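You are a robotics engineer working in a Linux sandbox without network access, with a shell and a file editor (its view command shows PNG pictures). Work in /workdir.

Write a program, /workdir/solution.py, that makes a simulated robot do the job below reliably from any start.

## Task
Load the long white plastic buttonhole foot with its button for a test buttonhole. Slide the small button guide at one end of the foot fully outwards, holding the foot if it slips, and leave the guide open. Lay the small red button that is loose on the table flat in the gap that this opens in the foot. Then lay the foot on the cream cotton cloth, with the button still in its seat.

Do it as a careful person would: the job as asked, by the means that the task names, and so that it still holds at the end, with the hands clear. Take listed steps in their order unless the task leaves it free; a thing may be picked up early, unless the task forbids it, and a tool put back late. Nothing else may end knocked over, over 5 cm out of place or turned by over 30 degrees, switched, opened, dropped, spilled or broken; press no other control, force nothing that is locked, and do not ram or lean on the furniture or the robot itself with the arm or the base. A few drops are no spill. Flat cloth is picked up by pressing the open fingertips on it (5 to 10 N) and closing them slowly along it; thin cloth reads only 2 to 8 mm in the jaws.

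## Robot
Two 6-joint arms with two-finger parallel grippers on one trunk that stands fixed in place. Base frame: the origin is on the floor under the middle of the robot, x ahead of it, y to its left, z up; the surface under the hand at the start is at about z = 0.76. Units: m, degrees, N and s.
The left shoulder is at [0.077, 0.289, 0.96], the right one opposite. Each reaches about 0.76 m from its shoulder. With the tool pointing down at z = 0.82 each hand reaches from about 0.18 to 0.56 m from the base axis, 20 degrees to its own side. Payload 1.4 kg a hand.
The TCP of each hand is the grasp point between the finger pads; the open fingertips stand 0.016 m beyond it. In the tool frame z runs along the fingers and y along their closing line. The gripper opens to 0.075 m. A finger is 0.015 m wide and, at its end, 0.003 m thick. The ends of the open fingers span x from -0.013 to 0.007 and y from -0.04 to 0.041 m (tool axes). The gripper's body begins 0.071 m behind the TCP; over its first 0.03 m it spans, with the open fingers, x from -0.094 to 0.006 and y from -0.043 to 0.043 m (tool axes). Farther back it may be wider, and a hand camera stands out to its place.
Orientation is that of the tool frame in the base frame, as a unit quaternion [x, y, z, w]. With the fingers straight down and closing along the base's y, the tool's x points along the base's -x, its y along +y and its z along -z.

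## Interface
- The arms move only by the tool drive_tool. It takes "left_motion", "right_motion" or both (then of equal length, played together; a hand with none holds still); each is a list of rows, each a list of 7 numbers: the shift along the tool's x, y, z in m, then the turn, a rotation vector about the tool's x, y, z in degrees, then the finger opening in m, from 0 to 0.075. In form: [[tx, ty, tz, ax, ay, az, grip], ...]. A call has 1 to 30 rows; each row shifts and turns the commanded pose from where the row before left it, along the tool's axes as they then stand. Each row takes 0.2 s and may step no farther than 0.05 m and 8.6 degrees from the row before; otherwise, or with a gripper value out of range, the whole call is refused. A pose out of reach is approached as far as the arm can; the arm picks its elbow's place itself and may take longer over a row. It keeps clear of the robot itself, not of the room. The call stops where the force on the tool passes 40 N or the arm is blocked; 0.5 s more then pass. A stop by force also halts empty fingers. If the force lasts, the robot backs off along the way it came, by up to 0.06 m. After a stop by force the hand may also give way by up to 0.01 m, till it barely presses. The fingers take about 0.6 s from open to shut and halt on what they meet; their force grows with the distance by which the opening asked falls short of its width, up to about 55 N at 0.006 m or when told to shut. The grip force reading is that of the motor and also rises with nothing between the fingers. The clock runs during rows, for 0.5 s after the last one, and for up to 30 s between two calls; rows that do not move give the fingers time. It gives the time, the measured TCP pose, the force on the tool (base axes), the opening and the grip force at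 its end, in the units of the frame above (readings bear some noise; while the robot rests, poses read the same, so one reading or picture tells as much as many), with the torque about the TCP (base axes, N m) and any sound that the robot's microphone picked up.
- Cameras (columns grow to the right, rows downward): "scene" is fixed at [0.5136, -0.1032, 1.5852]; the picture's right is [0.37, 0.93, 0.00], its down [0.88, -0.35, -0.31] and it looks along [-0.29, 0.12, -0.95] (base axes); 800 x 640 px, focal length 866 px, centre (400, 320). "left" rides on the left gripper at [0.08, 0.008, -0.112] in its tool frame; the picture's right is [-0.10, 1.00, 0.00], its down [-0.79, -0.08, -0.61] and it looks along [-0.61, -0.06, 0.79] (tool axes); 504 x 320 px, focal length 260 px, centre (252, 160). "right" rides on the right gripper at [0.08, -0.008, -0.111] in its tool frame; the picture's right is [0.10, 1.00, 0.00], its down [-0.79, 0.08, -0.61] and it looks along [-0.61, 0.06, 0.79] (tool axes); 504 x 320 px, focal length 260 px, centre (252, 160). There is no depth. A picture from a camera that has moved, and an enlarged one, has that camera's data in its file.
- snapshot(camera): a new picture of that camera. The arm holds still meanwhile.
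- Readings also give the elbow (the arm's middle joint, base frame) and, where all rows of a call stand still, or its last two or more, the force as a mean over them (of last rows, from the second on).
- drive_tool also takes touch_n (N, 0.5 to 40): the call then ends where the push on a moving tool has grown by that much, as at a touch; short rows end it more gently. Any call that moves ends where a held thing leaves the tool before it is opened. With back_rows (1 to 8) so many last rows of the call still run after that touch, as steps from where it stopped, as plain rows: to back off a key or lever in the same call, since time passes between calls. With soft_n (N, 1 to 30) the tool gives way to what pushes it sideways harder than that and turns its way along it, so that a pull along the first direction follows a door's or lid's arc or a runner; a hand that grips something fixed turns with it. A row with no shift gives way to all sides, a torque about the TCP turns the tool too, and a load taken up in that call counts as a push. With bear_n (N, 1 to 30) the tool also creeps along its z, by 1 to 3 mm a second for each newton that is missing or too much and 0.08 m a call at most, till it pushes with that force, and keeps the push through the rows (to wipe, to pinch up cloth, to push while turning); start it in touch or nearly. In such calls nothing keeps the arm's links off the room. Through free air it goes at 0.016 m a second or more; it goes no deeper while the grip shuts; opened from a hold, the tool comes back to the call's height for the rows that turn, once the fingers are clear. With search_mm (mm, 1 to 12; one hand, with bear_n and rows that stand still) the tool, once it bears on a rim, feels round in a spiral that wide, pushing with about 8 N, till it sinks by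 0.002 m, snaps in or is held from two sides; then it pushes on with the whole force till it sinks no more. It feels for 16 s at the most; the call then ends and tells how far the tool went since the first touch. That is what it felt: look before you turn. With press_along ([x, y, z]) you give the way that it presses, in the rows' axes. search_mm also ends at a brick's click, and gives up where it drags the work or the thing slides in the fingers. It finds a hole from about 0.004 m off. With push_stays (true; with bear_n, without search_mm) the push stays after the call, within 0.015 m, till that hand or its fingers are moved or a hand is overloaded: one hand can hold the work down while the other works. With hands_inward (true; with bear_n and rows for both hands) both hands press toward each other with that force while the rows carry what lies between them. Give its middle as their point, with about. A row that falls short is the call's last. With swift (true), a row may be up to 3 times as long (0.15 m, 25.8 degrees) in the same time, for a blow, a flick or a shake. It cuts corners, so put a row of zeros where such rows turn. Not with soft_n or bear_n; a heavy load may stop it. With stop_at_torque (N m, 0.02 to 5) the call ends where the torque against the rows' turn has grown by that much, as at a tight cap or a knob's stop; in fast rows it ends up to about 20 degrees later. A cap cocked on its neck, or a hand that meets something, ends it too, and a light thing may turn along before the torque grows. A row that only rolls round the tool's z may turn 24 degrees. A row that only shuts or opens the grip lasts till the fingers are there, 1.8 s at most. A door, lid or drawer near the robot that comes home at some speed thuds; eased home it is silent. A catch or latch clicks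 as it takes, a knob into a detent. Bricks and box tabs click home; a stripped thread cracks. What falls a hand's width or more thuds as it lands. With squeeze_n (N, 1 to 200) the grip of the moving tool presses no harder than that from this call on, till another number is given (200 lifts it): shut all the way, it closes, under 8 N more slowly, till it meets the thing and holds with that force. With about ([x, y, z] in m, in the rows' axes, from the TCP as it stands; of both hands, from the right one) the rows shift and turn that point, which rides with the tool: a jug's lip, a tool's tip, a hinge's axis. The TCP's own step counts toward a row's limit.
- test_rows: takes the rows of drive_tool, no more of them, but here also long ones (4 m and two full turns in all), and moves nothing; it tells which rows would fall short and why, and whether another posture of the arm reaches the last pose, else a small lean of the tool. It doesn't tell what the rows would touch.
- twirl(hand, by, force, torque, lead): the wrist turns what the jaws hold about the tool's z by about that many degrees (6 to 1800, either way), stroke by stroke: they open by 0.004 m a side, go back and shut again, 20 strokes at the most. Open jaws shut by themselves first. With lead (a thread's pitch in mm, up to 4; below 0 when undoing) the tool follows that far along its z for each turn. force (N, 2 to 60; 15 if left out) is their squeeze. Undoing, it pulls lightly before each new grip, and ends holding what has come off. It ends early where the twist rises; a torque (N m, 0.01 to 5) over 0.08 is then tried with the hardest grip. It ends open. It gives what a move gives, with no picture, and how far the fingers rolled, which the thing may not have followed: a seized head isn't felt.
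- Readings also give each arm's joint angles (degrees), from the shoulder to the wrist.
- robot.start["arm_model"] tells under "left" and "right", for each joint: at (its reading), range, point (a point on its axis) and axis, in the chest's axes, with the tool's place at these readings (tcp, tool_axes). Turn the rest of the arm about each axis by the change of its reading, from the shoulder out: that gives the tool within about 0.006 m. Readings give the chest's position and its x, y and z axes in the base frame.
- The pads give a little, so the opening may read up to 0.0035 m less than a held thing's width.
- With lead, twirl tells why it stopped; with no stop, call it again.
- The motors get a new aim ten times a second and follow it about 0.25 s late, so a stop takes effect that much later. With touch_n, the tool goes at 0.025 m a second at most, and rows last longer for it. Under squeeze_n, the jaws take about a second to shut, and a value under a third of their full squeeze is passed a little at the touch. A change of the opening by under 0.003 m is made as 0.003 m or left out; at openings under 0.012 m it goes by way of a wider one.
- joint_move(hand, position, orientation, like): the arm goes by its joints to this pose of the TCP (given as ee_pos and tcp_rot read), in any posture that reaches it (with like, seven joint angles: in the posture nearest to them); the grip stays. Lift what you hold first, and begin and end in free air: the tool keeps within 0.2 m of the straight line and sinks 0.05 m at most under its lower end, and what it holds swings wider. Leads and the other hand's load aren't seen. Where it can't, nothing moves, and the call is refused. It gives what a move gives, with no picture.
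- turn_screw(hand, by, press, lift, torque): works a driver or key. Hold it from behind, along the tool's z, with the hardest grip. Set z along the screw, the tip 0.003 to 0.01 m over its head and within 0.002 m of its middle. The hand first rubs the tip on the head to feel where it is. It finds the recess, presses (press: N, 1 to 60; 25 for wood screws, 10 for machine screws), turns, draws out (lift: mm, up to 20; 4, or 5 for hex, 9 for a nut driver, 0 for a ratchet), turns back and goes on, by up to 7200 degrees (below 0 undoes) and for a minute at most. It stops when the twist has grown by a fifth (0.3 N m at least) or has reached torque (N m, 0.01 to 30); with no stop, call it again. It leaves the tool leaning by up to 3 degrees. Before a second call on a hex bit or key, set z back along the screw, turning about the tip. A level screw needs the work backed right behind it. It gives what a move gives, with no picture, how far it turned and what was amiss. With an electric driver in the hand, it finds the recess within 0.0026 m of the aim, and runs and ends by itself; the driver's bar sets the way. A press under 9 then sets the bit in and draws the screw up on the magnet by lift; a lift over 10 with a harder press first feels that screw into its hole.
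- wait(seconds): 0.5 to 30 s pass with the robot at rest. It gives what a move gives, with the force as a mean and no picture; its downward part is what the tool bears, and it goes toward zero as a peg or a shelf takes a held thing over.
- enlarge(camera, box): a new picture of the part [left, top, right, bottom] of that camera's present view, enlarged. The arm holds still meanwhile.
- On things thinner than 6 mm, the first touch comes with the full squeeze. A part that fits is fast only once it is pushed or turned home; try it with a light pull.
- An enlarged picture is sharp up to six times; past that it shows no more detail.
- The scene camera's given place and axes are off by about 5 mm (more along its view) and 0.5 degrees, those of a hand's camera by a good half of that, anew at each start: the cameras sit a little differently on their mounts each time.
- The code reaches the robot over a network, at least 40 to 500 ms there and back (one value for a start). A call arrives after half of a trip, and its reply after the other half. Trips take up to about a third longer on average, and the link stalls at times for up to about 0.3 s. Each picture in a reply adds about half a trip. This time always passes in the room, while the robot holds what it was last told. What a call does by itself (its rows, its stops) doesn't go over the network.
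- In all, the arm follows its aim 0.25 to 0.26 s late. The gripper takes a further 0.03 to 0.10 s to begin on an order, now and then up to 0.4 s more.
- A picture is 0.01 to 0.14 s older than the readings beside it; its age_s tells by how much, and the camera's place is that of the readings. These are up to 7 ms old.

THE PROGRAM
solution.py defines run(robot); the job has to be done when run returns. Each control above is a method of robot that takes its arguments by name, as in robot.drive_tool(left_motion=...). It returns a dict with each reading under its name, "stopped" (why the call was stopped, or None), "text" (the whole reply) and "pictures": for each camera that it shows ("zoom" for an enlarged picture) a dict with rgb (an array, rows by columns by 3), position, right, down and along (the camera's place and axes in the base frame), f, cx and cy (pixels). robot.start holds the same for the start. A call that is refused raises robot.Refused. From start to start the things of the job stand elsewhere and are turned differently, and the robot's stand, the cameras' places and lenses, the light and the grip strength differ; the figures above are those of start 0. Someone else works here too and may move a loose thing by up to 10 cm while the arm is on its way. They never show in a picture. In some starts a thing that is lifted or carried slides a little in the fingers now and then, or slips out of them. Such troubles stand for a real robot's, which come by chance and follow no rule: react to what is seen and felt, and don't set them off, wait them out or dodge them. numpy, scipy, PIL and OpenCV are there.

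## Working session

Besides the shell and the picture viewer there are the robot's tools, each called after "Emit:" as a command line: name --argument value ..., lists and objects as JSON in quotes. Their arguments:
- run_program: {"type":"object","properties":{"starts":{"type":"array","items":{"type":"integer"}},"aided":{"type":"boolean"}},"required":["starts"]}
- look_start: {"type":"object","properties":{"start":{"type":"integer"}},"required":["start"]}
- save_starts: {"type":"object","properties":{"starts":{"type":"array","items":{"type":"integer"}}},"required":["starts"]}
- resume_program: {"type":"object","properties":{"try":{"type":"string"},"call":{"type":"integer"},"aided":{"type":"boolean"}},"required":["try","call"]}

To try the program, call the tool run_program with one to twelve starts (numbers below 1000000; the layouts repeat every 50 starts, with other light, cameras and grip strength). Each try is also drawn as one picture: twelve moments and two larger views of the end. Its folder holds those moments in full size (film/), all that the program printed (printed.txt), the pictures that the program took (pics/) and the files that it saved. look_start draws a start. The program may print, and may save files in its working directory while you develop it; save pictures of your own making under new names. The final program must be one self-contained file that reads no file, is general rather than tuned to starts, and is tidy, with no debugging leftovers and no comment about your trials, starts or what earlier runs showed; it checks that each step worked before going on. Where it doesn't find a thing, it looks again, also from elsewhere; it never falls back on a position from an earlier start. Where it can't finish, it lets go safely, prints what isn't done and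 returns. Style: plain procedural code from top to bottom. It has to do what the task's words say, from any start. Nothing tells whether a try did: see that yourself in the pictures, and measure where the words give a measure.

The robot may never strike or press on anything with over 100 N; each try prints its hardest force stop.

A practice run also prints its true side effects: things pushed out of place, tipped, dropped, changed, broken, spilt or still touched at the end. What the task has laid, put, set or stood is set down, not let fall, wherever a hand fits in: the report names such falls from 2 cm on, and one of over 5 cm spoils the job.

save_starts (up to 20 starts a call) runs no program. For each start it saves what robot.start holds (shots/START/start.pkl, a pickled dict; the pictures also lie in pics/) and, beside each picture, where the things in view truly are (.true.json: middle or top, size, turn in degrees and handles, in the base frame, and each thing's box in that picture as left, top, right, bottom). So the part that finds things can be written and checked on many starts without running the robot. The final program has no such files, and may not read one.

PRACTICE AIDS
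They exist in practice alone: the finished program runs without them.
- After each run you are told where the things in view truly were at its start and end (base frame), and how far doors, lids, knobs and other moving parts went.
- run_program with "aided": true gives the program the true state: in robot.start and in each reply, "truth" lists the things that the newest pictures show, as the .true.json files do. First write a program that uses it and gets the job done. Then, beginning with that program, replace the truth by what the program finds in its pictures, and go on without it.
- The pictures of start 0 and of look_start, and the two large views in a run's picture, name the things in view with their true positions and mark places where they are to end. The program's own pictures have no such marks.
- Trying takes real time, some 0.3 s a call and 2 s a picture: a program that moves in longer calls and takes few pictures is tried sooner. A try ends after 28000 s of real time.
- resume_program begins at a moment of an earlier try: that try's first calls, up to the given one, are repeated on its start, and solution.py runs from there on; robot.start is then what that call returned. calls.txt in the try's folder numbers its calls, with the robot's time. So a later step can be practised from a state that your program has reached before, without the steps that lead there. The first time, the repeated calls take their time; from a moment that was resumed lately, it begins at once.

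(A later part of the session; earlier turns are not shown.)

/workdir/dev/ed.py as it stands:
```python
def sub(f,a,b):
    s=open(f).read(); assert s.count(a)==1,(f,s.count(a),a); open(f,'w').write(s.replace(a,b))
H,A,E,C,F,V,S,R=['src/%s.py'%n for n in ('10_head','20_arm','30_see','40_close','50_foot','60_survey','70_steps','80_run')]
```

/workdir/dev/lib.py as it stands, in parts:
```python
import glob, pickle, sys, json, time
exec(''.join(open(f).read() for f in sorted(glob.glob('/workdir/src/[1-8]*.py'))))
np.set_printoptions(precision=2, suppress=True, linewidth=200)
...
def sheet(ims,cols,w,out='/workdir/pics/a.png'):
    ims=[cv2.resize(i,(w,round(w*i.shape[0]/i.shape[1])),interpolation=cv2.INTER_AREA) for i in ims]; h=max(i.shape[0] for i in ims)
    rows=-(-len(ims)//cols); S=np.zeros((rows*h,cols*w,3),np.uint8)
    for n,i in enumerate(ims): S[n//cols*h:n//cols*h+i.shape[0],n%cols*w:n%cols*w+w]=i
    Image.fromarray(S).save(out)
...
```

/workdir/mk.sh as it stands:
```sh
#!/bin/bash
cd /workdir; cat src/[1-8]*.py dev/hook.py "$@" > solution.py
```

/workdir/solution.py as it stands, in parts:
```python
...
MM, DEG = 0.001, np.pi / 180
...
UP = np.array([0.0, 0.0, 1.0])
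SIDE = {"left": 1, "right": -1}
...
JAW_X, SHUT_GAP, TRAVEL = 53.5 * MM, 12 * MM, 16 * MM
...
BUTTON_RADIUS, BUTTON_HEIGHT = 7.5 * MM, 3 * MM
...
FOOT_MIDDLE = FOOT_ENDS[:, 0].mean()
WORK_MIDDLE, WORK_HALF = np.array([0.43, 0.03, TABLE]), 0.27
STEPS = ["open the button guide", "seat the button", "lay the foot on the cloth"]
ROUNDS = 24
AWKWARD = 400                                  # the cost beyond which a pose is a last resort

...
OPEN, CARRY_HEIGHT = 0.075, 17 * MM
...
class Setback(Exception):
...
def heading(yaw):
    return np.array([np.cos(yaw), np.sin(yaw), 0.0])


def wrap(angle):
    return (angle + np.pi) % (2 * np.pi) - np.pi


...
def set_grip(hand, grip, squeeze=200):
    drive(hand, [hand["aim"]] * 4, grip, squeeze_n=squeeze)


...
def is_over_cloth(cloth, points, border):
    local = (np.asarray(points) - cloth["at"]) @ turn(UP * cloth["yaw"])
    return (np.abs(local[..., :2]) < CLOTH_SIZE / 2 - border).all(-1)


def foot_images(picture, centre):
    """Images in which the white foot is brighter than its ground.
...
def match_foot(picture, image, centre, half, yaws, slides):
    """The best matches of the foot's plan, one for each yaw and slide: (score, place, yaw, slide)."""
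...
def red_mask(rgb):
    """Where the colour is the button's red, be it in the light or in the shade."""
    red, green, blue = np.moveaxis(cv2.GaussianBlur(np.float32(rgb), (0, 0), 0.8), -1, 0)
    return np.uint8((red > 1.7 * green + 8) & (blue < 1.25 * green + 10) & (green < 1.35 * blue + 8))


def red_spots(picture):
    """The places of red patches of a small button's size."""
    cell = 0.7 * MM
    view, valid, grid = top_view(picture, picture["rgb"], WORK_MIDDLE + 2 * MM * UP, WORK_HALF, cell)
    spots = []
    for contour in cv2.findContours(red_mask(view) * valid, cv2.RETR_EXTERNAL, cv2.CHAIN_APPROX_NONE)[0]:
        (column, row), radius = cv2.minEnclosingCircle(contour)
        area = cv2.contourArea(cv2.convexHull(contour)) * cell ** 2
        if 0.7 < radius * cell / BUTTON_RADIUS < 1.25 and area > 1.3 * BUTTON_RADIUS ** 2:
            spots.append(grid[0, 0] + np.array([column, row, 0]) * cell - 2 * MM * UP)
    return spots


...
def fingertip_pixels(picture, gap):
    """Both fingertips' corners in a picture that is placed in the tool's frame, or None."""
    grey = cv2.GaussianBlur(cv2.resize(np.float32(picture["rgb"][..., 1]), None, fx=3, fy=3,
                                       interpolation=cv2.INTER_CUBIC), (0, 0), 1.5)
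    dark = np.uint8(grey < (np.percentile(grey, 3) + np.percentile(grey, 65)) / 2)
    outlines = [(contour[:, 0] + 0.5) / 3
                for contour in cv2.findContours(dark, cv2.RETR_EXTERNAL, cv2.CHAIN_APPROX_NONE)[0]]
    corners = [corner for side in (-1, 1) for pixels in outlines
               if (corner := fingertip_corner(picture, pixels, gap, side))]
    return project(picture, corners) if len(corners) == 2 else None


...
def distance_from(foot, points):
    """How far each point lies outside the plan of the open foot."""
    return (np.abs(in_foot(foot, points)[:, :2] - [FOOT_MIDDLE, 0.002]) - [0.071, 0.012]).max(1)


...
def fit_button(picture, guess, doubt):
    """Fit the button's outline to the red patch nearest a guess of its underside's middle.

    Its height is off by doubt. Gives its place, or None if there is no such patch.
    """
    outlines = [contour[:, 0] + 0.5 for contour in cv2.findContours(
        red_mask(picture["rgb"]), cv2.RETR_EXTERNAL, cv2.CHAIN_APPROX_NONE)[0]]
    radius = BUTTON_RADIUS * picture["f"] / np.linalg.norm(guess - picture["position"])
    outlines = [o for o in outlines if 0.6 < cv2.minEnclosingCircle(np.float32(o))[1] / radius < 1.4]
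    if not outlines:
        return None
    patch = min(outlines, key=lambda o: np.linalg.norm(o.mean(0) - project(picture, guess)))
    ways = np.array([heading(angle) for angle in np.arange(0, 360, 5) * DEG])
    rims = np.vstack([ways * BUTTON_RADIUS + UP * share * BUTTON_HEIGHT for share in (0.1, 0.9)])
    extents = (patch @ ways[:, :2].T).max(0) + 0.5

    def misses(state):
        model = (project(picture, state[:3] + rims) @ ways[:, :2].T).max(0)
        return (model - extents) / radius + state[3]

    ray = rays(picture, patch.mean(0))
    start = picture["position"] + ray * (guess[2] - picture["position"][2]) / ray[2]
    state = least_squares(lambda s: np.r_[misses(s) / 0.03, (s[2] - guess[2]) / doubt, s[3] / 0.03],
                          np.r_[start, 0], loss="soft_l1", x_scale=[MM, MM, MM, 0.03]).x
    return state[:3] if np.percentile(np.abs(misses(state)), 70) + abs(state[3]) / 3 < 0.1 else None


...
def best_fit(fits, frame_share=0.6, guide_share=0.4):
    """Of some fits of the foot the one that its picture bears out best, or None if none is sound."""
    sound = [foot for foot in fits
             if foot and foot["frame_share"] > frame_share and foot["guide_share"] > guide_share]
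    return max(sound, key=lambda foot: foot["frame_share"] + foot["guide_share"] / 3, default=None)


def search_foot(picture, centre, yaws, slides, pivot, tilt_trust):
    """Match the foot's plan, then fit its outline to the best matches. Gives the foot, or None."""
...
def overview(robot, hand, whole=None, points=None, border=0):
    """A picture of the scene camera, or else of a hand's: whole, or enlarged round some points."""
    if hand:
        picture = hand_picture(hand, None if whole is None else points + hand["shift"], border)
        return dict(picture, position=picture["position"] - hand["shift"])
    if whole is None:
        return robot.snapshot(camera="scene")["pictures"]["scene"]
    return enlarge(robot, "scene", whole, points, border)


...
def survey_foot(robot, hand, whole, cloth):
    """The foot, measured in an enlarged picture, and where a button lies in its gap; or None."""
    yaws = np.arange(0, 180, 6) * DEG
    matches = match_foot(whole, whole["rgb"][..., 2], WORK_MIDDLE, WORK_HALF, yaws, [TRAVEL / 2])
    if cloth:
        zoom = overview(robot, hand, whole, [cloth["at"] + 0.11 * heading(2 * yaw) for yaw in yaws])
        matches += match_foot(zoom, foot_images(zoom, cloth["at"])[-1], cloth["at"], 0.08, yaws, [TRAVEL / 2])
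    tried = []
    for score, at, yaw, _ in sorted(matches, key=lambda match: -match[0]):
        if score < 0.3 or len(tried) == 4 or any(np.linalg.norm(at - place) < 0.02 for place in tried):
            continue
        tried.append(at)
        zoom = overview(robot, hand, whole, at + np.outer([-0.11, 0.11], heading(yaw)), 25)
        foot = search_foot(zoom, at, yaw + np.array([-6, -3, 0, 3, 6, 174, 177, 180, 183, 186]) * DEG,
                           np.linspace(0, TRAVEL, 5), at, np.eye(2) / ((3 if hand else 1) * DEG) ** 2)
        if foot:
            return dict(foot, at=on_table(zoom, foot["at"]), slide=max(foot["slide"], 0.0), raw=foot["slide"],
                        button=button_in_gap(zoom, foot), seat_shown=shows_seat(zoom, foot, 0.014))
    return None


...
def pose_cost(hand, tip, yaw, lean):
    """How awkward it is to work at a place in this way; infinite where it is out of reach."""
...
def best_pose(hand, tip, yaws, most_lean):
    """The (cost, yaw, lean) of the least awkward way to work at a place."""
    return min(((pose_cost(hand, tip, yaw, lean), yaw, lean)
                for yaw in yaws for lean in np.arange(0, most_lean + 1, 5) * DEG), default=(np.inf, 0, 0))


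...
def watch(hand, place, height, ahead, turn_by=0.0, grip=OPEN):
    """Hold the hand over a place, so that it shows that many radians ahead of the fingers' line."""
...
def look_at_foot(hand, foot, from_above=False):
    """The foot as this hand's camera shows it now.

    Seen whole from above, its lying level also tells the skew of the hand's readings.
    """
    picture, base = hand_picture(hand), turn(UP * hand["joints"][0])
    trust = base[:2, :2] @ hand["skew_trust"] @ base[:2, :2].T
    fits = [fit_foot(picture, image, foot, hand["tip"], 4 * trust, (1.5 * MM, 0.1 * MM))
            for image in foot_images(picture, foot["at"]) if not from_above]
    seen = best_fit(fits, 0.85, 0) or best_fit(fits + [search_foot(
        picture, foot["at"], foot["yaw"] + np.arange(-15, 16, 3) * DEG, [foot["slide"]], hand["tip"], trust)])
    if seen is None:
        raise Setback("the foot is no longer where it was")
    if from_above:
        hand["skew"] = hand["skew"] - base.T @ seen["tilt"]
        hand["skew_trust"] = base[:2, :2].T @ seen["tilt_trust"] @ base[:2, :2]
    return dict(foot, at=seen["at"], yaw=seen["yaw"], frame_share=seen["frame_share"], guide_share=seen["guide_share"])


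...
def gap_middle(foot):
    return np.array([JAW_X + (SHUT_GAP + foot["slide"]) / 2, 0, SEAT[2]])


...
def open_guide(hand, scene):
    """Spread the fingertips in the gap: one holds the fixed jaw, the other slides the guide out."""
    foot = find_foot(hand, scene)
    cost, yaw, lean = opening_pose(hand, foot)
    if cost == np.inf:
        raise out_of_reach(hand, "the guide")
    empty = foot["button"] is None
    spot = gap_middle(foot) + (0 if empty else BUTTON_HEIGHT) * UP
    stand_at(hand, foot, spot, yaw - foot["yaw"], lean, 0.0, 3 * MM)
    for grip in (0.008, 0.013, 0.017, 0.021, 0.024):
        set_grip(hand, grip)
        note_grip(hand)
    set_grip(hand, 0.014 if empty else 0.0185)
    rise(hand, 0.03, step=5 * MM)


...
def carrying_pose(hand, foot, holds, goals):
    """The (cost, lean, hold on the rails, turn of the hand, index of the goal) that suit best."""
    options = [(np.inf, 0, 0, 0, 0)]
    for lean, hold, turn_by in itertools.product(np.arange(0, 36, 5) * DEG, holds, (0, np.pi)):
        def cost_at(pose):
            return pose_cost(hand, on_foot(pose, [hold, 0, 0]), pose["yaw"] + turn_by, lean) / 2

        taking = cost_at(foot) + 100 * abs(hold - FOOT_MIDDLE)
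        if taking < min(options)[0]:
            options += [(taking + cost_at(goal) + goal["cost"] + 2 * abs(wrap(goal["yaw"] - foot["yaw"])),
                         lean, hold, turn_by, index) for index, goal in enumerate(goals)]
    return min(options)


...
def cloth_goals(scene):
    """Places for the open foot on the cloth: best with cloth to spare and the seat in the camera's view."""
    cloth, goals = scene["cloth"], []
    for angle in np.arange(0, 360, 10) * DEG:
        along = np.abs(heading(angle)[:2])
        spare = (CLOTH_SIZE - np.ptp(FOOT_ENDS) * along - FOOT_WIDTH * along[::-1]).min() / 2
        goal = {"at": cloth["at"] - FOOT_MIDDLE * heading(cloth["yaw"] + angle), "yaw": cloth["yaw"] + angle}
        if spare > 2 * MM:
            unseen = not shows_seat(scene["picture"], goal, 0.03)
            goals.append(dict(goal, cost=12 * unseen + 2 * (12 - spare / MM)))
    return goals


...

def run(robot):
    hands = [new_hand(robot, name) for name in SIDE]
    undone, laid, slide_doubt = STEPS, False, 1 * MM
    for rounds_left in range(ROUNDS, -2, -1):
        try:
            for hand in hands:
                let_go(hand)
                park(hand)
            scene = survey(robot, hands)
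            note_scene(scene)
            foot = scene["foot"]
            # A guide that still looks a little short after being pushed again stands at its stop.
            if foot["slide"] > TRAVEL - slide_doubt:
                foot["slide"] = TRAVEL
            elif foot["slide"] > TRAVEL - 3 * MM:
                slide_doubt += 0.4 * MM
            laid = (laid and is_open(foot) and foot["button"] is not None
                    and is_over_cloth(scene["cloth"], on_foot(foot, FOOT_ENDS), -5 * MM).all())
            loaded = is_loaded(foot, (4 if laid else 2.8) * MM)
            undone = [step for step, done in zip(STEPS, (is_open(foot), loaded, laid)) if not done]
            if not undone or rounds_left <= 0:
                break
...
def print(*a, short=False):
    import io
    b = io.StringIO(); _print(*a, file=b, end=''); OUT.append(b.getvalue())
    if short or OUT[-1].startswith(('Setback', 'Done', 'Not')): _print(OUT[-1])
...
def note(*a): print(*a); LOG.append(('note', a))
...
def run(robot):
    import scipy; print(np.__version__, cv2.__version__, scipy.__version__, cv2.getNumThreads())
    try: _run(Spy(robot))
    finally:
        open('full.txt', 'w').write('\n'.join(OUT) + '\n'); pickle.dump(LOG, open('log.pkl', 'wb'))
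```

```bash
cd /workdir; cat > /tmp/e.py <<'EOF'
exec(open('dev/ed.py').read())
sub(S,'''    empty = foot["button"] is None
    spot = gap_middle(foot) + (0 if empty else BUTTON_HEIGHT) * UP
''','''    spot = gap_middle(foot) + (0 if foot["button"] is None else BUTTON_HEIGHT) * UP
''')
sub(S,'''    set_grip(hand, 0.014 if empty else 0.0185)
''','''    set_grip(hand, 0.0185)                     # closing farther would drag the guide back in
''')
sub(R,'''            if foot["slide"] > TRAVEL - slide_doubt:
''','''            if foot["slide"] > TRAVEL - slide_doubt - (0.5 * MM if laid else 0):
''')
sub(R,'''            # A guide that still looks a little short after being pushed again stands at its stop.
''','''            # A guide that still looks a little short after being pushed again stands at its stop.
            # Against the light cloth it is measured less exactly.
''')
EOF
python3 /tmp/e.py
cat > fin.py <<'EOF'
import glob, re
s = ''.join(open(f).read() for f in sorted(glob.glob('src/[1-8]*.py')))
s = re.sub(r'(?m)^ *note(_\w+)?\(.*\)\n', '', s)
for a, b in [(' raw=foot["slide"],', ''), (', frame_share=seen["frame_share"], guide_share=seen["guide_share"]', '')]:
    assert s.count(a) == 1; s = s.replace(a, b)
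s = re.sub(r'\n{4,}', '\n\n\n', s).rstrip() + '\n'
assert not re.search(r'\bnote(_\w+)?\(', s)
open('solution.py', 'w').write(s)
EOF
python3 fin.py; wc solution.py; awk 'length>104{print FILENAME": "FNR": "length": "$0}' solution.py; python3 -m pyflakes solution.py; python3 - <<'EOF'
import re,ast
s=open('/workdir/solution.py').read(); t=ast.parse(s)
names=[n.name for n in t.body if isinstance(n,(ast.FunctionDef,ast.ClassDef))]+[x.id for n in t.body if isinstance(n,ast.Assign) for tg in n.targets for x in ast.walk(tg) if isinstance(x,ast.Name)]
print([n for n in names if len(re.findall(r'\b'+n+r'\b',s))<2])
for k in sorted(set(re.findall(r'"(\w+)":',s))):
    if len(re.findall('"'+k+'"',s))<2: print('key',k)
EOF
```

```text
 1313  8286 62264 solution.py
solution.py: 149: 105:     hand = {"robot": robot, "name": name, "grip": OPEN, "taken_from": None, "astray": False, "margin": 2,
solution.py: 450: 105:     for contour in cv2.findContours(red_mask(view) * valid, cv2.RETR_EXTERNAL, cv2.CHAIN_APPROX_NONE)[0]:
solution.py: 592: 108:     merit = fall * np.exp(-0.5 * (steps / span) ** 2) / (gaussian_filter1d(profiles, 1.6, axis=1) + 20) ** 2
solution.py: 734: 110:         matches += match_foot(zoom, foot_images(zoom, cloth["at"])[-1], cloth["at"], 0.08, yaws, [TRAVEL / 2])
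solution.py: 767: 105:     """The place of the loose red button, which unlike those in the dish has little round it; or None."""
solution.py: 785: 105:         if hand and not watch(hand, WORK_MIDDLE + [ahead, 0.05 * SIDE[hand["name"]], 0], 0.17, 15 * DEG):
solution.py: 817: 106:                 for yaw in yaws for lean in np.arange(0, most_lean + 1, 5) * DEG), default=(np.inf, 0, 0))
solution.py: 877: 110:         picture, foot["at"], foot["yaw"] + np.arange(-15, 16, 3) * DEG, [foot["slide"]], hand["tip"], trust)])
solution.py: 937: 106:     """Set the fingertips down at a spot of the foot's frame, within some play. Gives where they stand."""
solution.py: 1169: 106:             options += [(taking + cost_at(goal) + goal["cost"] + 2 * abs(wrap(goal["yaw"] - foot["yaw"])),
solution.py: 1195: 108:     """Places for the open foot on the cloth: best with cloth to spare and the seat in the camera's view."""
solution.py: 1200: 109:         goal = {"at": cloth["at"] - FOOT_MIDDLE * heading(cloth["yaw"] + angle), "yaw": cloth["yaw"] + angle}
solution.py: 1210: 111:     taken = points[clutter & (distance_from(foot, points) > 8 * MM) | is_over_cloth(scene["cloth"], points, 0)]
['run']
key _motion
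key left
key score
python3.13: No module named pyflakes
```

```bash
cd /workdir; cat > /tmp/e.py <<'EOF'
exec(open('dev/ed.py').read())
sub(A,'''    hand = {"robot": robot, "name": name, "grip": OPEN, "taken_from": None, "astray": False, "margin": 2,
            "skew": np.zeros(3), "skew_trust": np.eye(2) / (4 * DEG) ** 2,
''','''    hand = {"robot": robot, "name": name, "grip": OPEN, "taken_from": None, "astray": False,
            "margin": 2, "skew": np.zeros(3), "skew_trust": np.eye(2) / (4 * DEG) ** 2,
''')
sub(E,'''    spots = []
    for contour in cv2.findContours(red_mask(view) * valid, cv2.RETR_EXTERNAL, cv2.CHAIN_APPROX_NONE)[0]:
''','''    spots = []
    for contour in contours(red_mask(view) * valid):
''')
sub(E,'''def red_spots(''','''def contours(mask):
    return cv2.findContours(mask, cv2.RETR_EXTERNAL, cv2.CHAIN_APPROX_NONE)[0]


def red_spots(''')
sub(C,'''    outlines = [(contour[:, 0] + 0.5) / 3
                for contour in cv2.findContours(dark, cv2.RETR_EXTERNAL, cv2.CHAIN_APPROX_NONE)[0]]
''','''    outlines = [(contour[:, 0] + 0.5) / 3 for contour in contours(dark)]
''')
sub(F,'''    outlines = [contour[:, 0] + 0.5 for contour in cv2.findContours(
        red_mask(picture["rgb"]), cv2.RETR_EXTERNAL, cv2.CHAIN_APPROX_NONE)[0]]
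''','''    outlines = [contour[:, 0] + 0.5 for contour in contours(red_mask(picture["rgb"]))]
''')
sub(F,'''    merit = fall * np.exp(-0.5 * (steps / span) ** 2) / (gaussian_filter1d(profiles, 1.6, axis=1) + 20) ** 2
''','''    brightness = gaussian_filter1d(profiles, 1.6, axis=1)
    merit = fall * np.exp(-0.5 * (steps / span) ** 2) / (brightness + 20) ** 2
''')
sub(V,'''        matches += match_foot(zoom, foot_images(zoom, cloth["at"])[-1], cloth["at"], 0.08, yaws, [TRAVEL / 2])
''','''        image = foot_images(zoom, cloth["at"])[-1]
        matches += match_foot(zoom, image, cloth["at"], 0.08, yaws, [TRAVEL / 2])
''')
sub(V,'''"""The place of the loose red button, which unlike those in the dish has little round it; or None."""''','''"""The place of the loose red button, or None. Unlike those in the dish, it has little round it."""''')
sub(V,'''        if hand and not watch(hand, WORK_MIDDLE + [ahead, 0.05 * SIDE[hand["name"]], 0], 0.17, 15 * DEG):
            continue
''','''        if hand:
            place = WORK_MIDDLE + [ahead, 0.05 * SIDE[hand["name"]], 0]
            if not watch(hand, place, 0.17, 15 * DEG):
                continue
''')
sub(S,'''    return min(((pose_cost(hand, tip, yaw, lean), yaw, lean)
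                for yaw in yaws for lean in np.arange(0, most_lean + 1, 5) * DEG), default=(np.inf, 0, 0))
''','''    leans = np.arange(0, most_lean + 1, 5) * DEG
    return min(((pose_cost(hand, tip, yaw, lean), yaw, lean) for yaw in yaws for lean in leans),
               default=(np.inf, 0, 0))
''')
sub(S,'''    seen = best_fit(fits, 0.85, 0) or best_fit(fits + [search_foot(
        picture, foot["at"], foot["yaw"] + np.arange(-15, 16, 3) * DEG, [foot["slide"]], hand["tip"], trust)])
''','''    seen = best_fit(fits, 0.85, 0)
    if seen is None:
        yaws = foot["yaw"] + np.arange(-15, 16, 3) * DEG
        fits.append(search_foot(picture, foot["at"], yaws, [foot["slide"]], hand["tip"], trust))
        seen = best_fit(fits)
''')
sub(S,'''"""Set the fingertips down at a spot of the foot's frame, within some play. Gives where they stand."""''','''"""Set the fingertips down at a spot of the foot's frame, within some play. Gives their place."""''')
sub(S,'''        if taking < min(options)[0]:
            options += [(taking + cost_at(goal) + goal["cost"] + 2 * abs(wrap(goal["yaw"] - foot["yaw"])),
                         lean, hold, turn_by, index) for index, goal in enumerate(goals)]
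''','''        if taking < min(options)[0]:
            for index, goal in enumerate(goals):
                laying = cost_at(goal) + goal["cost"] + 2 * abs(wrap(goal["yaw"] - foot["yaw"]))
                options.append((taking + laying, lean, hold, turn_by, index))
''')
sub(S,'''"""Places for the open foot on the cloth: best with cloth to spare and the seat in the camera's view."""''','''"""Places for the open foot on the cloth: best with cloth to spare and the seat in view."""''')
sub(S,'''        along = np.abs(heading(angle)[:2])
''','''        along, yaw = np.abs(heading(angle)[:2]), cloth["yaw"] + angle
''')
sub(S,'''{"at": cloth["at"] - FOOT_MIDDLE * heading(cloth["yaw"] + angle), "yaw": cloth["yaw"] + angle}''','''{"at": cloth["at"] - FOOT_MIDDLE * heading(yaw), "yaw": yaw}''')
sub(S,'''    taken = points[clutter & (distance_from(foot, points) > 8 * MM) | is_over_cloth(scene["cloth"], points, 0)]
''','''    clutter &= distance_from(foot, points) > 8 * MM
    taken = points[clutter | is_over_cloth(scene["cloth"], points, 0)]
''')
sub(H,'''ROUNDS = 24
''','''ROUNDS = 24                                    # of looking at the table and taking the next step
''')
sub(R,'''def run(robot):
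''','''def run(robot):
    """Look at the table with the hands clear, take the first step that is not done, and repeat."""
''')
EOF
python3 /tmp/e.py; python3 fin.py; awk 'length>104{print FNR": "length}' solution.py; python3 -c "import solution"; sed -n '/^def seat_button/,/^def free_holds/p' solution.py
```

```text
def seat_button(hand, scene):
    """Take the loose button to the open gap and set it down there."""
    foot = find_foot(hand, scene)
    cost, yaw, lean = seating_pose(hand, foot)
    if cost == np.inf:
        raise out_of_reach(hand, "the seat")
    turn_by = yaw - foot["yaw"]
    if lies_on(scene["foot"], scene["button"]):
        under = pick_off_foot(hand, foot, in_foot(scene["foot"], scene["button"]))
    else:
        under = pick_button(hand, foot, scene["button"] + hand["shift"])
    move(hand, hand["tip"] + CARRY_HEIGHT * UP, step=4 * MM)
    # The button comes in from the side, so that it would drop on the table and not on the foot.
    for aside in (np.copysign(0.025, in_foot(foot, hand["tip"])[1]), 0):
        carry(hand, on_foot(foot, [SEAT[0], aside, CARRY_HEIGHT]), pointing_down(yaw, lean))
    foot, drift = look_at_foot(hand, foot), np.zeros(3)
    seat = SEAT + BUTTON_RADIUS * np.sin(lean) * UP / 2
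    for _ in range(5):
        under = held_button(hand, under)
        spot = seat - drift - pointing_down(turn_by, lean) @ under
        foot = hover(hand, foot, spot + 11 * MM * UP, turn_by, lean, 0.0)
        touch_down(hand, on_foot(foot, spot), 1.5)
        foot, under = look_at_foot(hand, foot), held_button(hand, under)
        miss = in_foot(foot, hand["tip"] + true_axes(hand) @ under) - seat
        if (np.abs(miss[:2]) < [3.5 * MM, 2 * MM]).all() and miss[2] < 3.5 * MM:
            return release(hand)
        drift = corrected(drift, miss)
        move(hand, hand["tip"] + 11 * MM * UP, step=4 * MM)
    raise Setback("the button does not get into its seat")


def centre_button(hand, scene):
    """Nudge a button that overhangs its seat back to the middle by closing the fingers round it."""
    foot = find_foot(hand, scene)
    cost, yaw, lean = seating_pose(hand, foot)
    if cost == np.inf:
        raise out_of_reach(hand, "the seat")
    along = np.clip(foot["button"][0], SEAT[0] - 2 * MM, SEAT[0] + 2 * MM)
    stand_at(hand, foot, [along, 0, 0], yaw - foot["yaw"], lean, 0.042, [4 * MM, 2.5 * MM])
    for grip in np.arange(0.038, 0.016, -0.003):
        set_grip(hand, grip, GENTLY)
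    release(hand)


# ---------------------------------------------------------------- carrying the foot

def free_holds(scene):
```

Emit:
run_program --starts '[400,407,418,427,432,439]'

```text
start 400: the program ran to its end; ended at 222 s after 146 calls; force stops 0; side effects: none; picture: runs/026_start400/film.png
truly, at the start (base frame, m): button guide plate middle [0.348, -0.084, 0.763], slid to 0.012 (shut 0.012, open 0.028); small button middle [0.427, 0.05, 0.761], turned -37.0 degrees; button seat top [0.346, -0.094, 0.763], turned 171.0 degrees; white buttonhole foot middle [0.358, -0.03, 0.764], turned 171.0 degrees; cotton sample piece middle [0.52, -0.018, 0.76], its own corners [[0.441, 0.047, 0.761], [0.447, -0.081, 0.76], [0.594, -0.08, 0.761], [0.588, 0.047, 0.76]], 100% lying open; buttonhole foot carriage middle [0.36, -0.004, 0.762], slid to -0.0 (shut 0.0, open 0.034); small button middle [0.46, -0.122, 0.761], turned -27.0 degrees; cloth offcut middle [0.489, 0.167, 0.761], its own corners [[0.448, 0.193, 0.76], [0.48, 0.13, 0.76], [0.529, 0.142, 0.76], [0.497, 0.205, 0.76]], 100% lying open; lint brush middle [0.449, 0.258, 0.763], turned -78.0 degrees; zigzag presser foot middle [0.514, -0.215, 0.763], turned -90.0 degrees; thimble middle [0.53, 0.265, 0.771], turned -90.0 degrees; tailors chalk middle [0.569, 0.122, 0.763], turned -64.0 degrees; reverse key middle [0.587, -0.325, 0.972], slid to -0.0 (shut 0.0, open 0.003); start and stop key middle [0.587, -0.325, 0.946], slid to -0.0 (shut 0.0, open 0.003); spare bobbin middle [0.525, -0.275, 0.766], turned -52.0 degrees; large button middle [0.565, -0.115, 0.761], turned -77.0 degrees
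truly, at the end (base frame, m): button guide plate middle [0.566, -0.048, 0.764], slid to 0.028 (shut 0.012, open 0.028); small button middle [0.563, -0.048, 0.765], turned 168.0 degrees; button seat top [0.56, -0.046, 0.764], turned -122.0 degrees; white buttonhole foot middle [0.506, -0.01, 0.765], turned -122.0 degrees; cotton sample piece middle [0.519, -0.018, 0.76], its own corners [[0.44, 0.046, 0.761], [0.447, -0.082, 0.76], [0.594, -0.079, 0.761], [0.587, 0.048, 0.76]], 100% lying open; lint brush middle [0.449, 0.258, 0.763], turned -78.0 degrees; start and stop key middle [0.587, -0.325, 0.946], slid to -0.0 (shut 0.0, open 0.003); reverse key middle [0.587, -0.325, 0.972], slid to -0.0 (shut 0.0, open 0.003); spare bobbin middle [0.525, -0.275, 0.766], turned -52.0 degrees; thimble middle [0.53, 0.265, 0.771], turned -90.0 degrees; creased cotton piece middle [0.528, 0.531, 0.773], its own corners [[0.423, 0.663, 0.774], [0.417, 0.42, 0.783], [0.617, 0.406, 0.774], [0.627, 0.649, 0.773]], 100% lying open; zigzag presser foot middle [0.514, -0.215, 0.763], turned -90.0 degrees; pressing board middle [0.525, 0.535, 0.766], turned -90.0 degrees; cloth offcut middle [0.489, 0.167, 0.761], its own corners [[0.448, 0.193, 0.76], [0.48, 0.13, 0.76], [0.529, 0.142, 0.76], [0.497, 0.205, 0.76]], 100% lying open; bobbin cover latch middle [0.619, -0.321, 0.847], slid to -0.0 (shut 0.0, open 0.003); bobbin cover middle [0.623, -0.351, 0.847], turned -90.0 degrees
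truly, parts that move: button guide plate slides from 12 (shut) to 28 (open) mm: 12 at the start, 12 to 28 on the way, 28 at the end; buttonhole foot carriage slides from 0 (shut) to 34 (open) mm: -0 at the start, -0 to 0.1 on the way, -0 at the end; reverse key slides from 0 (shut) to 3 (open) mm: -0 at the start, -0 to -0 on the way, -0 at the end; start and stop key slides from 0 (shut) to 3 (open) mm: -0 at the start, -0 to -0 on the way, -0 at the end; presser foot lever turns from 0 (shut) to 55 (open) degrees: 0.8 at the start, 0.8 to 0.8 on the way, 0.8 at the end; accessory tray slides from 0 (shut) to 100 (open) mm: 0 at the start, 0 to 0 on the way, 0 at the end; bobbin cover latch slides from 0 (shut) to 3 (open) mm: -0 at the start, -0 to -0 on the way, -0 at the end
Done.

start 407: the program ran to its end; ended at 876 s after 560 calls; force stops 0; side effects: none; picture: runs/026_start407/film.png
truly, at the start (base frame, m): button guide plate middle [0.402, -0.075, 0.763], slid to 0.012 (shut 0.012, open 0.028); small button middle [0.478, 0.045, 0.761], turned 86.0 degrees; button seat top [0.405, -0.085, 0.763], turned -162.0 degrees; white buttonhole foot middle [0.386, -0.023, 0.764], turned -162.0 degrees; cotton sample piece middle [0.57, -0.068, 0.76], its own corners [[0.491, -0.003, 0.761], [0.497, -0.131, 0.76], [0.644, -0.13, 0.761], [0.638, -0.003, 0.76]], 100% lying open; buttonhole foot carriage middle [0.376, 0.001, 0.762], slid to -0.0 (shut 0.0, open 0.034); lint brush middle [0.499, 0.208, 0.763], turned -78.0 degrees; cloth offcut middle [0.539, 0.117, 0.761], its own corners [[0.498, 0.143, 0.76], [0.53, 0.08, 0.76], [0.579, 0.092, 0.76], [0.547, 0.155, 0.76]], 100% lying open; small button middle [0.51, -0.172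, 0.761], turned -27.0 degrees; thimble middle [0.58, 0.215, 0.771], turned -90.0 degrees; tailors chalk middle [0.619, 0.072, 0.763], turned -64.0 degrees; zigzag presser foot middle [0.564, -0.265, 0.763], turned -90.0 degrees; large button middle [0.615, -0.165, 0.761], turned -77.0 degrees; spare bobbin middle [0.575, -0.325, 0.766], turned -52.0 degrees; accessory tray middle [0.671, -0.346, 0.812], slid to 0.0 (shut 0.0, open 0.1)
truly, at the end (base frame, m): button guide plate middle [0.53, -0.105, 0.764], slid to 0.028 (shut 0.012, open 0.028); small button middle [0.535, -0.102, 0.765], turned 61.0 degrees; button seat top [0.534, -0.101, 0.764], turned 131.0 degrees; white buttonhole foot middle [0.584, -0.059, 0.765], turned 131.0 degrees; cotton sample piece middle [0.57, -0.068, 0.76], its own corners [[0.491, -0.003, 0.761], [0.497, -0.131, 0.76], [0.644, -0.13, 0.761], [0.638, -0.002, 0.76]], 100% lying open; lint brush middle [0.499, 0.208, 0.763], turned -78.0 degrees; spare bobbin middle [0.575, -0.325, 0.766], turned -52.0 degrees; zigzag presser foot middle [0.564, -0.265, 0.763], turned -90.0 degrees; small button middle [0.51, -0.172, 0.761], turned -27.0 degrees; cloth offcut middle [0.539, 0.117, 0.761], its own corners [[0.498, 0.143, 0.76], [0.53, 0.08, 0.76], [0.579, 0.092, 0.76], [0.547, 0.155, 0.76]], 100% lying open; accessory tray middle [0.671, -0.346, 0.812], slid to 0.0 (shut 0.0, open 0.1); sewing machine middle [0.692, -0.47, 0.937], turned -90.0 degrees; large button middle [0.615, -0.165, 0.761], turned -77.0 degrees
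truly, parts that move: button guide plate slides from 12 (shut) to 28 (open) mm: 12 at the start, 12 to 28 on the way, 28 at the end; buttonhole foot carriage slides from 0 (shut) to 34 (open) mm: -0 at the start, -0.1 to 0.1 on the way, 0 at the end; accessory tray slides from 0 (shut) to 100 (open) mm: 0 at the start, 0 to 0 on the way, 0 at the end
Setback: the foot is no longer where it was
Setback: the foot is no longer where it was
Setback: the foot is no longer where it was
Setback: the foot is no longer where it was
Setback: the foot is no longer where it was
Setback: the foot is no longer where it was
Setback: the foot is no longer where it was
Setback: the foot is no longer where it was
Setback: the foot is no longer where it was
Setback: the foot is no longer where it was
Setback: the foot is no longer where it was
Setback: the foot is no longer where it was
Setback: the foot is no longer where it was
Setback: the foot is no longer where it was
Setback: the foot is no longer where it was
Setback: the foot is no longer where it was
Done.

start 418: the program ran to its end; ended at 181 s after 134 calls; force stops 0; side effects: none; picture: runs/026_start418/film.png
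truly, at the start (base frame, m): button guide plate middle [0.308, 0.02, 0.763], slid to 0.012 (shut 0.012, open 0.028); small button middle [0.413, 0.074, 0.761], turned -134.0 degrees; button seat top [0.304, 0.029, 0.763], turned 32.0 degrees; white buttonhole foot middle [0.337, -0.027, 0.764], turned 32.0 degrees; cotton sample piece middle [0.52, -0.018, 0.76], its own corners [[0.441, 0.047, 0.761], [0.447, -0.081, 0.76], [0.594, -0.08, 0.761], [0.588, 0.047, 0.76]], 100% lying open; buttonhole foot carriage middle [0.352, -0.048, 0.762], slid to -0.0 (shut 0.0, open 0.034); small button middle [0.46, -0.122, 0.761], turned -27.0 degrees; zigzag presser foot middle [0.514, -0.215, 0.763], turned -90.0 degrees; cloth offcut middle [0.489, 0.167, 0.761], its own corners [[0.448, 0.193, 0.76], [0.48, 0.13, 0.76], [0.529, 0.142, 0.76], [0.497, 0.205, 0.76]], 100% lying open; lint brush middle [0.449, 0.258, 0.763], turned -78.0 degrees; large button middle [0.565, -0.115, 0.761], turned -77.0 degrees; spare bobbin middle [0.525, -0.275, 0.766], turned -52.0 degrees; tailors chalk middle [0.569, 0.122, 0.763], turned -64.0 degrees; thimble middle [0.53, 0.265, 0.771], turned -90.0 degrees; accessory tray middle [0.621, -0.296, 0.812], slid to 0.0 (shut 0.0, open 0.1)
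truly, at the end (base frame, m): button guide plate middle [0.47, 0.023, 0.764], slid to 0.028 (shut 0.012, open 0.028); small button middle [0.476, 0.02, 0.765], turned -144.0 degrees; button seat top [0.475, 0.02, 0.764], turned 51.0 degrees; white buttonhole foot middle [0.525, -0.023, 0.765], turned 51.0 degrees; cotton sample piece middle [0.525, -0.021, 0.76], its own corners [[0.446, 0.041, 0.761], [0.454, -0.086, 0.76], [0.601, -0.081, 0.761], [0.592, 0.046, 0.76]], 100% lying open; lint brush middle [0.449, 0.258, 0.763], turned -78.0 degrees; spare bobbin middle [0.525, -0.275, 0.766], turned -52.0 degrees; thimble middle [0.53, 0.265, 0.771], turned -90.0 degrees; creased cotton piece middle [0.528, 0.531, 0.773], its own corners [[0.423, 0.663, 0.774], [0.417, 0.42, 0.783], [0.617, 0.406, 0.774], [0.627, 0.649, 0.773]], 100% lying open; pressing board middle [0.525, 0.535, 0.766], turned -90.0 degrees; zigzag presser foot middle [0.514, -0.215, 0.763], turned -90.0 degrees; cloth offcut middle [0.489, 0.167, 0.761], its own corners [[0.448, 0.193, 0.76], [0.48, 0.13, 0.76], [0.529, 0.142, 0.76], [0.497, 0.205, 0.76]], 100% lying open; small button middle [0.46, -0.122, 0.761], turned -27.0 degrees; accessory tray middle [0.621, -0.296, 0.812], slid to 0.0 (shut 0.0, open 0.1); sewing machine middle [0.642, -0.42, 0.937], turned -90.0 degrees; large button middle [0.565, -0.115, 0.761], turned -77.0 degrees
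truly, parts that move: button guide plate slides from 12 (shut) to 28 (open) mm: 12 at the start, 12 to 28 on the way, 28 at the end; buttonhole foot carriage slides from 0 (shut) to 34 (open) mm: -0 at the start, -0 to 0.1 on the way, -0 at the end; accessory tray slides from 0 (shut) to 100 (open) mm: 0 at the start, 0 to 0 on the way, 0 at the end; needle bar slides from 0 (shut) to 30 (open) mm: 0 at the start, 0 to 0 on the way, 0 at the end
Done.

start 427: the program ran to its end; ended at 206 s after 133 calls; force stops 0; side effects: none; picture: runs/026_start427/film.png
truly, at the start (base frame, m): button guide plate middle [0.537, 0.126, 0.763], slid to 0.012 (shut 0.012, open 0.028); small button middle [0.432, 0.194, 0.761], turned 146.0 degrees; button seat top [0.547, 0.125, 0.763], turned -93.0 degrees; white buttonhole foot middle [0.482, 0.129, 0.764], turned -93.0 degrees; cotton sample piece middle [0.57, 0.032, 0.76], its own corners [[0.491, 0.097, 0.761], [0.497, -0.031, 0.76], [0.644, -0.03, 0.761], [0.638, 0.097, 0.76]], 100% lying open; lint brush middle [0.499, 0.308, 0.763], turned -78.0 degrees; small button middle [0.51, -0.072, 0.761], turned -27.0 degrees; buttonhole foot carriage middle [0.456, 0.129, 0.762], slid to -0.0 (shut 0.0, open 0.034); cloth offcut middle [0.539, 0.217, 0.761], its own corners [[0.498, 0.243, 0.76], [0.53, 0.18, 0.76], [0.579, 0.192, 0.76], [0.547, 0.255, 0.76]], 100% lying open; thimble middle [0.58, 0.315, 0.771], turned -90.0 degrees; zigzag presser foot middle [0.564, -0.165, 0.763], turned -90.0 degrees; large button middle [0.615, -0.065, 0.761], turned -77.0 degrees; spare bobbin middle [0.575, -0.225, 0.766], turned -52.0 degrees; tailors chalk middle [0.619, 0.172, 0.763], turned -64.0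 degrees; large button middle [0.694, 0.251, 0.765], turned -55.0 degrees; small button middle [0.691, 0.215, 0.765], turned -11.0 degrees
truly, at the end (base frame, m): button guide plate middle [0.611, 0.002, 0.764], slid to 0.028 (shut 0.012, open 0.028); small button middle [0.608, 0.004, 0.765], turned 125.0 degrees; button seat top [0.606, 0.005, 0.764], turned -128.0 degrees; white buttonhole foot middle [0.556, 0.047, 0.765], turned -128.0 degrees; cotton sample piece middle [0.568, 0.033, 0.76], its own corners [[0.489, 0.097, 0.761], [0.496, -0.03, 0.76], [0.643, -0.028, 0.761], [0.636, 0.099, 0.76]], 100% lying open; lint brush middle [0.499, 0.308, 0.763], turned -78.0 degrees; thimble middle [0.58, 0.315, 0.771], turned -90.0 degrees; cloth offcut middle [0.539, 0.217, 0.761], its own corners [[0.498, 0.243, 0.76], [0.53, 0.18, 0.76], [0.579, 0.192, 0.76], [0.547, 0.255, 0.76]], 100% lying open; spare bobbin middle [0.575, -0.225, 0.766], turned -52.0 degrees; creased cotton piece middle [0.578, 0.581, 0.773], its own corners [[0.473, 0.713, 0.774], [0.467, 0.47, 0.783], [0.667, 0.456, 0.774], [0.677, 0.699, 0.773]], 100% lying open; pressing board middle [0.575, 0.585, 0.766], turned -90.0 degrees; zigzag presser foot middle [0.564, -0.165, 0.763], turned -90.0 degrees; sewing machine middle [0.692, -0.37, 0.937], turned -90.0 degrees; small button middle [0.51, -0.072, 0.761], turned -27.0 degrees; tailors chalk middle [0.619, 0.172, 0.763], turned -64.0 degrees; accessory tray middle [0.671, -0.246, 0.812], slid to 0.0 (shut 0.0, open 0.1)
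truly, parts that move: button guide plate slides from 12 (shut) to 28 (open) mm: 12 at the start, 12 to 28 on the way, 28 at the end; buttonhole foot carriage slides from 0 (shut) to 34 (open) mm: -0 at the start, -0 to 0.1 on the way, -0 at the end; needle bar slides from 0 (shut) to 30 (open) mm: 0 at the start, 0 to 0 on the way, 0 at the end; accessory tray slides from 0 (shut) to 100 (open) mm: 0 at the start, 0 to 0 on the way, 0 at the end
Done.

start 432: the program ran to its end; ended at 206 s after 155 calls; force stops 0; side effects: none; picture: runs/026_start432/film.png
truly, at the start (base frame, m): button guide plate middle [0.379, -0.098, 0.763], slid to 0.012 (shut 0.012, open 0.028); small button middle [0.474, 0.064, 0.761], turned 169.0 degrees; button seat top [0.373, -0.106, 0.763], turned 146.0 degrees; white buttonhole foot middle [0.412, -0.053, 0.764], turned 146.0 degrees; cotton sample piece middle [0.57, -0.068, 0.76], its own corners [[0.491, -0.003, 0.761], [0.497, -0.131, 0.76], [0.644, -0.13, 0.761], [0.638, -0.003, 0.76]], 100% lying open; buttonhole foot carriage middle [0.425, -0.031, 0.762], slid to -0.0 (shut 0.0, open 0.034); lint brush middle [0.499, 0.208, 0.763], turned -78.0 degrees; cloth offcut middle [0.539, 0.117, 0.761], its own corners [[0.498, 0.143, 0.76], [0.53, 0.08, 0.76], [0.579, 0.092, 0.76], [0.547, 0.155, 0.76]], 100% lying open; small button middle [0.51, -0.172, 0.761], turned -27.0 degrees; thimble middle [0.58, 0.215, 0.771], turned -90.0 degrees; tailors chalk middle [0.619, 0.072, 0.763], turned -64.0 degrees; zigzag presser foot middle [0.564, -0.265, 0.763], turned -90.0 degrees; spare bobbin middle [0.575, -0.325, 0.766], turned -52.0 degrees; large button middle [0.615, -0.165, 0.761], turned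 -77.0 degrees; start and stop key middle [0.637, -0.375, 0.946], slid to -0.0 (shut 0.0, open 0.003); large button middle [0.694, 0.151, 0.765], turned -55.0 degrees
truly, at the end (base frame, m): button guide plate middle [0.611, -0.104, 0.764], slid to 0.028 (shut 0.012, open 0.028); small button middle [0.607, -0.099, 0.765], turned 29.0 degrees; button seat top [0.607, -0.101, 0.764], turned -130.0 degrees; white buttonhole foot middle [0.558, -0.057, 0.765], turned -130.0 degrees; cotton sample piece middle [0.569, -0.065, 0.76], its own corners [[0.492, 0.001, 0.761], [0.495, -0.127, 0.76], [0.642, -0.129, 0.761], [0.639, -0.001, 0.76]], 100% lying open; spare bobbin middle [0.575, -0.325, 0.766], turned -52.0 degrees; small button middle [0.51, -0.172, 0.761], turned -27.0 degrees; zigzag presser foot middle [0.564, -0.265, 0.763], turned -90.0 degrees; cloth offcut middle [0.539, 0.117, 0.761], its own corners [[0.498, 0.143, 0.76], [0.53, 0.08, 0.76], [0.579, 0.092, 0.76], [0.547, 0.155, 0.76]], 100% lying open; accessory tray middle [0.671, -0.346, 0.812], slid to 0.0 (shut 0.0, open 0.1); large button middle [0.615, -0.165, 0.761], turned -77.0 degrees; sewing machine middle [0.692, -0.47, 0.937], turned -90.0 degrees
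truly, parts that move: button guide plate slides from 12 (shut) to 28 (open) mm: 12 at the start, 12 to 28 on the way, 28 at the end; buttonhole foot carriage slides from 0 (shut) to 34 (open) mm: -0 at the start, -0.1 to 0.1 on the way, -0 at the end; start and stop key slides from 0 (shut) to 3 (open) mm: -0 at the start, -0 to -0 on the way, -0 at the end; bobbin cover latch slides from 0 (shut) to 3 (open) mm: -0 at the start, -0 to -0 on the way, -0 at the end; presser foot lever turns from 0 (shut) to 55 (open) degrees: 0.8 at the start, 0.8 to 0.8 on the way, 0.8 at the end; accessory tray slides from 0 (shut) to 100 (open) mm: 0 at the start, 0 to 0 on the way, 0 at the end
Done.

start 439: the program ran to its end; ended at 226 s after 140 calls; force stops 0; side effects: none; picture: runs/026_start439/film.png
truly, at the start (base frame, m): button guide plate middle [0.257, 0.052, 0.763], slid to 0.012 (shut 0.012, open 0.028); small button middle [0.28, 0.114, 0.761], turned -115.0 degrees; button seat top [0.247, 0.053, 0.763], turned 90.0 degrees; white buttonhole foot middle [0.312, 0.05, 0.764], turned 90.0 degrees; cotton sample piece middle [0.47, 0.032, 0.76], its own corners [[0.391, 0.097, 0.761], [0.397, -0.031, 0.76], [0.544, -0.03, 0.761], [0.538, 0.097, 0.76]], 100% lying open; small button middle [0.41, -0.072, 0.761], turned -27.0 degrees; lint brush middle [0.399, 0.308, 0.763], turned -78.0 degrees; buttonhole foot carriage middle [0.338, 0.052, 0.762], slid to -0.0 (shut 0.0, open 0.034); cloth offcut middle [0.439, 0.218, 0.761], its own corners [[0.398, 0.243, 0.76], [0.43, 0.18, 0.76], [0.479, 0.192, 0.76], [0.447, 0.255, 0.76]], 100% lying open; thimble middle [0.48, 0.315, 0.771], turned -90.0 degrees; large button middle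 [0.515, -0.065, 0.761], turned -77.0 degrees; tailors chalk middle [0.519, 0.172, 0.763], turned -64.0 degrees; spare bobbin middle [0.475, -0.225, 0.766], turned -52.0 degrees; small button middle [0.591, 0.215, 0.765], turned -11.0 degrees; large button middle [0.594, 0.251, 0.765], turned -55.0 degrees; accessory tray middle [0.571, -0.246, 0.812], slid to 0.0 (shut 0.0, open 0.1)
truly, at the end (base frame, m): button guide plate middle [0.434, -0.005, 0.764], slid to 0.028 (shut 0.012, open 0.028); small button middle [0.438, 0.0, 0.765], turned -78.0 degrees; button seat top [0.438, -0.001, 0.764], turned 132.0 degrees; white buttonhole foot middle [0.487, 0.042, 0.765], turned 132.0 degrees; cotton sample piece middle [0.471, 0.032, 0.76], its own corners [[0.393, 0.096, 0.761], [0.399, -0.031, 0.76], [0.546, -0.029, 0.761], [0.539, 0.098, 0.76]], 100% lying open; lint brush middle [0.399, 0.308, 0.763], turned -78.0 degrees; thimble middle [0.48, 0.315, 0.771], turned -90.0 degrees; cloth offcut middle [0.439, 0.218, 0.761], its own corners [[0.398, 0.243, 0.76], [0.43, 0.18, 0.76], [0.479, 0.192, 0.76], [0.447, 0.255, 0.76]], 100% lying open; spare bobbin middle [0.475, -0.225, 0.766], turned -52.0 degrees; sewing machine middle [0.592, -0.37, 0.937], turned -90.0 degrees; creased cotton piece middle [0.478, 0.581, 0.773], its own corners [[0.373, 0.713, 0.774], [0.367, 0.47, 0.783], [0.567, 0.456, 0.774], [0.577, 0.699, 0.773]], 100% lying open; pressing board middle [0.475, 0.585, 0.766], turned -90.0 degrees; zigzag presser foot middle [0.464, -0.165, 0.763], turned -90.0 degrees; accessory tray middle [0.571, -0.246, 0.812], slid to 0.0 (shut 0.0, open 0.1); tailors chalk middle [0.519, 0.172, 0.763], turned -64.0 degrees; small button middle [0.41, -0.072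, 0.761], turned -27.0 degrees
truly, parts that move: button guide plate slides from 12 (shut) to 28 (open) mm: 12 at the start, 12 to 28 on the way, 28 at the end; buttonhole foot carriage slides from 0 (shut) to 34 (open) mm: -0 at the start, -0.1 to 0.1 on the way, -0 at the end; accessory tray slides from 0 (shut) to 100 (open) mm: 0 at the start, 0 to 0 on the way, 0 at the end; needle bar slides from 0 (shut) to 30 (open) mm: 0 at the start, 0 to 0 on the way, 0 at the end; presser foot holder slides from 0 (shut) to 7 (open) mm: 0.1 at the start, 0.1 to 0.1 on the way, 0.1 at the end
Done.
```

```bash
cd /workdir/runs/026_start407; awk '{printf "%s:%s ", $1, substr($4,1,1)}' calls.txt | cut -c1-1500; echo; ls pics/*.png | sed 's/pics\///;s/.png//' | tr '\n' ' ' | cut -c1-1500
```

```text
1:s 2:s 3:d 4:d 5:s 6:e 7:e 8:e 9:d 10:d 11:d 12:e 13:d 14:e 15:d 16:d 17:s 18:d 19:s 20:d 21:d 22:s 23:d 24:d 25:s 26:d 27:d 28:d 29:d 30:s 31:d 32:d 33:d 34:d 35:d 36:d 37:d 38:d 39:d 40:d 41:s 42:e 43:e 44:e 45:d 46:d 47:d 48:e 49:d 50:e 51:d 52:d 53:d 54:s 55:d 56:s 57:e 58:e 59:e 60:d 61:s 62:d 63:s 64:d 65:d 66:s 67:d 68:d 69:d 70:d 71:e 72:d 73:d 74:d 75:e 76:d 77:d 78:d 79:d 80:d 81:s 82:e 83:d 84:d 85:d 86:d 87:s 88:d 89:d 90:d 91:s 92:d 93:d 94:d 95:s 96:e 97:d 98:d 99:d 100:d 101:d 102:d 103:d 104:d 105:d 106:d 107:s 108:e 109:e 110:d 111:s 112:d 113:s 114:d 115:s 116:d 117:d 118:d 119:d 120:d 121:s 122:d 123:d 124:d 125:d 126:s 127:d 128:d 129:d 130:s 131:e 132:e 133:d 134:s 135:d 136:s 137:d 138:s 139:d 140:d 141:d 142:d 143:d 144:d 145:d 146:s 147:d 148:d 149:d 150:d 151:s 152:d 153:d 154:d 155:s 156:e 157:e 158:d 159:d 160:s 161:d 162:s 163:d 164:s 165:d 166:s 167:d 168:d 169:d 170:d 171:s 172:d 173:d 174:d 175:s 176:e 177:e 178:d 179:d 180:s 181:d 182:s 183:d 184:s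 185:d 186:d 187:d 188:d 189:s 190:d 191:d 192:d 193:d 194:d 195:s 196:d 197:d 198:d 199:d 200:s 201:d 202:d 203:d 204:s 205:e 206:e 207:d 208:s 209:d 210:s 211:d 212:s 213:d 214:d 215:d 216:d 217:d 218:d 219:d 220:d 221:s 222:d 223:d 224:d 225:s 226:d 227:d 228:d 229:d 230:s 231:d 232:d 233:d 234:s 235:e 236:e 237:d 238:d 239:s 240:d 241:s 242:d 243:s 244:d 245:d 246:d 247:d 248:d 249:d 250:d 251:d 252:d 253:s 254:d 255:d 256:d 257:d 258:s 259:d 260:d 261:d 262:s 263:e 264:e 265:d 266:s 267:d 268:s 

000_left 000_right 000_scene 001_left 002_right 006_scene 007_zoom 008_zoom 009_zoom 015_zoom 017_zoom 021_right 023_right 027_right 030_right 036_right 050_scene 051_zoom 052_zoom 053_zoom 059_zoom 061_zoom 066_left 069_scene 070_zoom 071_zoom 072_zoom 075_left 078_left 082_left 088_zoom 092_zoom 100_left 101_zoom 106_left 111_left 116_left 117_zoom 130_scene 131_zoom 132_zoom 135_right 137_right 139_right 146_right 152_right 157_scene 158_zoom 159_zoom 161_right 164_right 166_right 175_right 180_right 185_scene 186_zoom 187_zoom 190_right 193_right 195_right 197_right 202_right 207_scene 208_zoom 209_zoom 212_right 215_right 217_right 222_right 229_right 234_right 238_scene 239_zoom 240_zoom 242_right 244_right 247_right 256_right 260_right 266_right 270_scene 271_zoom 272_zoom 275_right 277_right 279_right 290_right 295_right 300_scene 301_zoom 302_zoom 304_right 306_right 308_right 316_right 321_right 325_scene 326_zoom 327_zoom 330_right 332_right 334_right 343_right 349_right 353_scene 354_zoom 355_zoom 357_right 359_right 361_right 365_right 372_right 376_scene 377_zoom 378_zoom 380_right 382_right 384_right 390_right 394_right 400_right 404_scene 405_zoom 406_zoom 408_right 410_right 412_right 415_right 420_right 425_scene 426_zoom 427_zoom 430_right 432_right 434_right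 441_right 445_right 450_scene 451_zoom 452_zoom 454_right 456_right 458_right 463_right 468_right 474_right 478_scene 479_zoom 480_zoom 483_right 485_right 487_right 494_right 503_right 509_right 513_r
```

```bash
cd /workdir; cat > /tmp/q.py <<'EOF'
exec(open('/workdir/dev/lib.py').read())
sheet([np.array(Image.open('runs/026_start407/pics/%s.png'%n).convert('RGB')) for n in '137_right 139_right 146_right 152_right 175_right 180_right 202_right 229_right 234_right'.split()],3,504)
EOF
python3 /tmp/q.py
```

```text
(no output)
```

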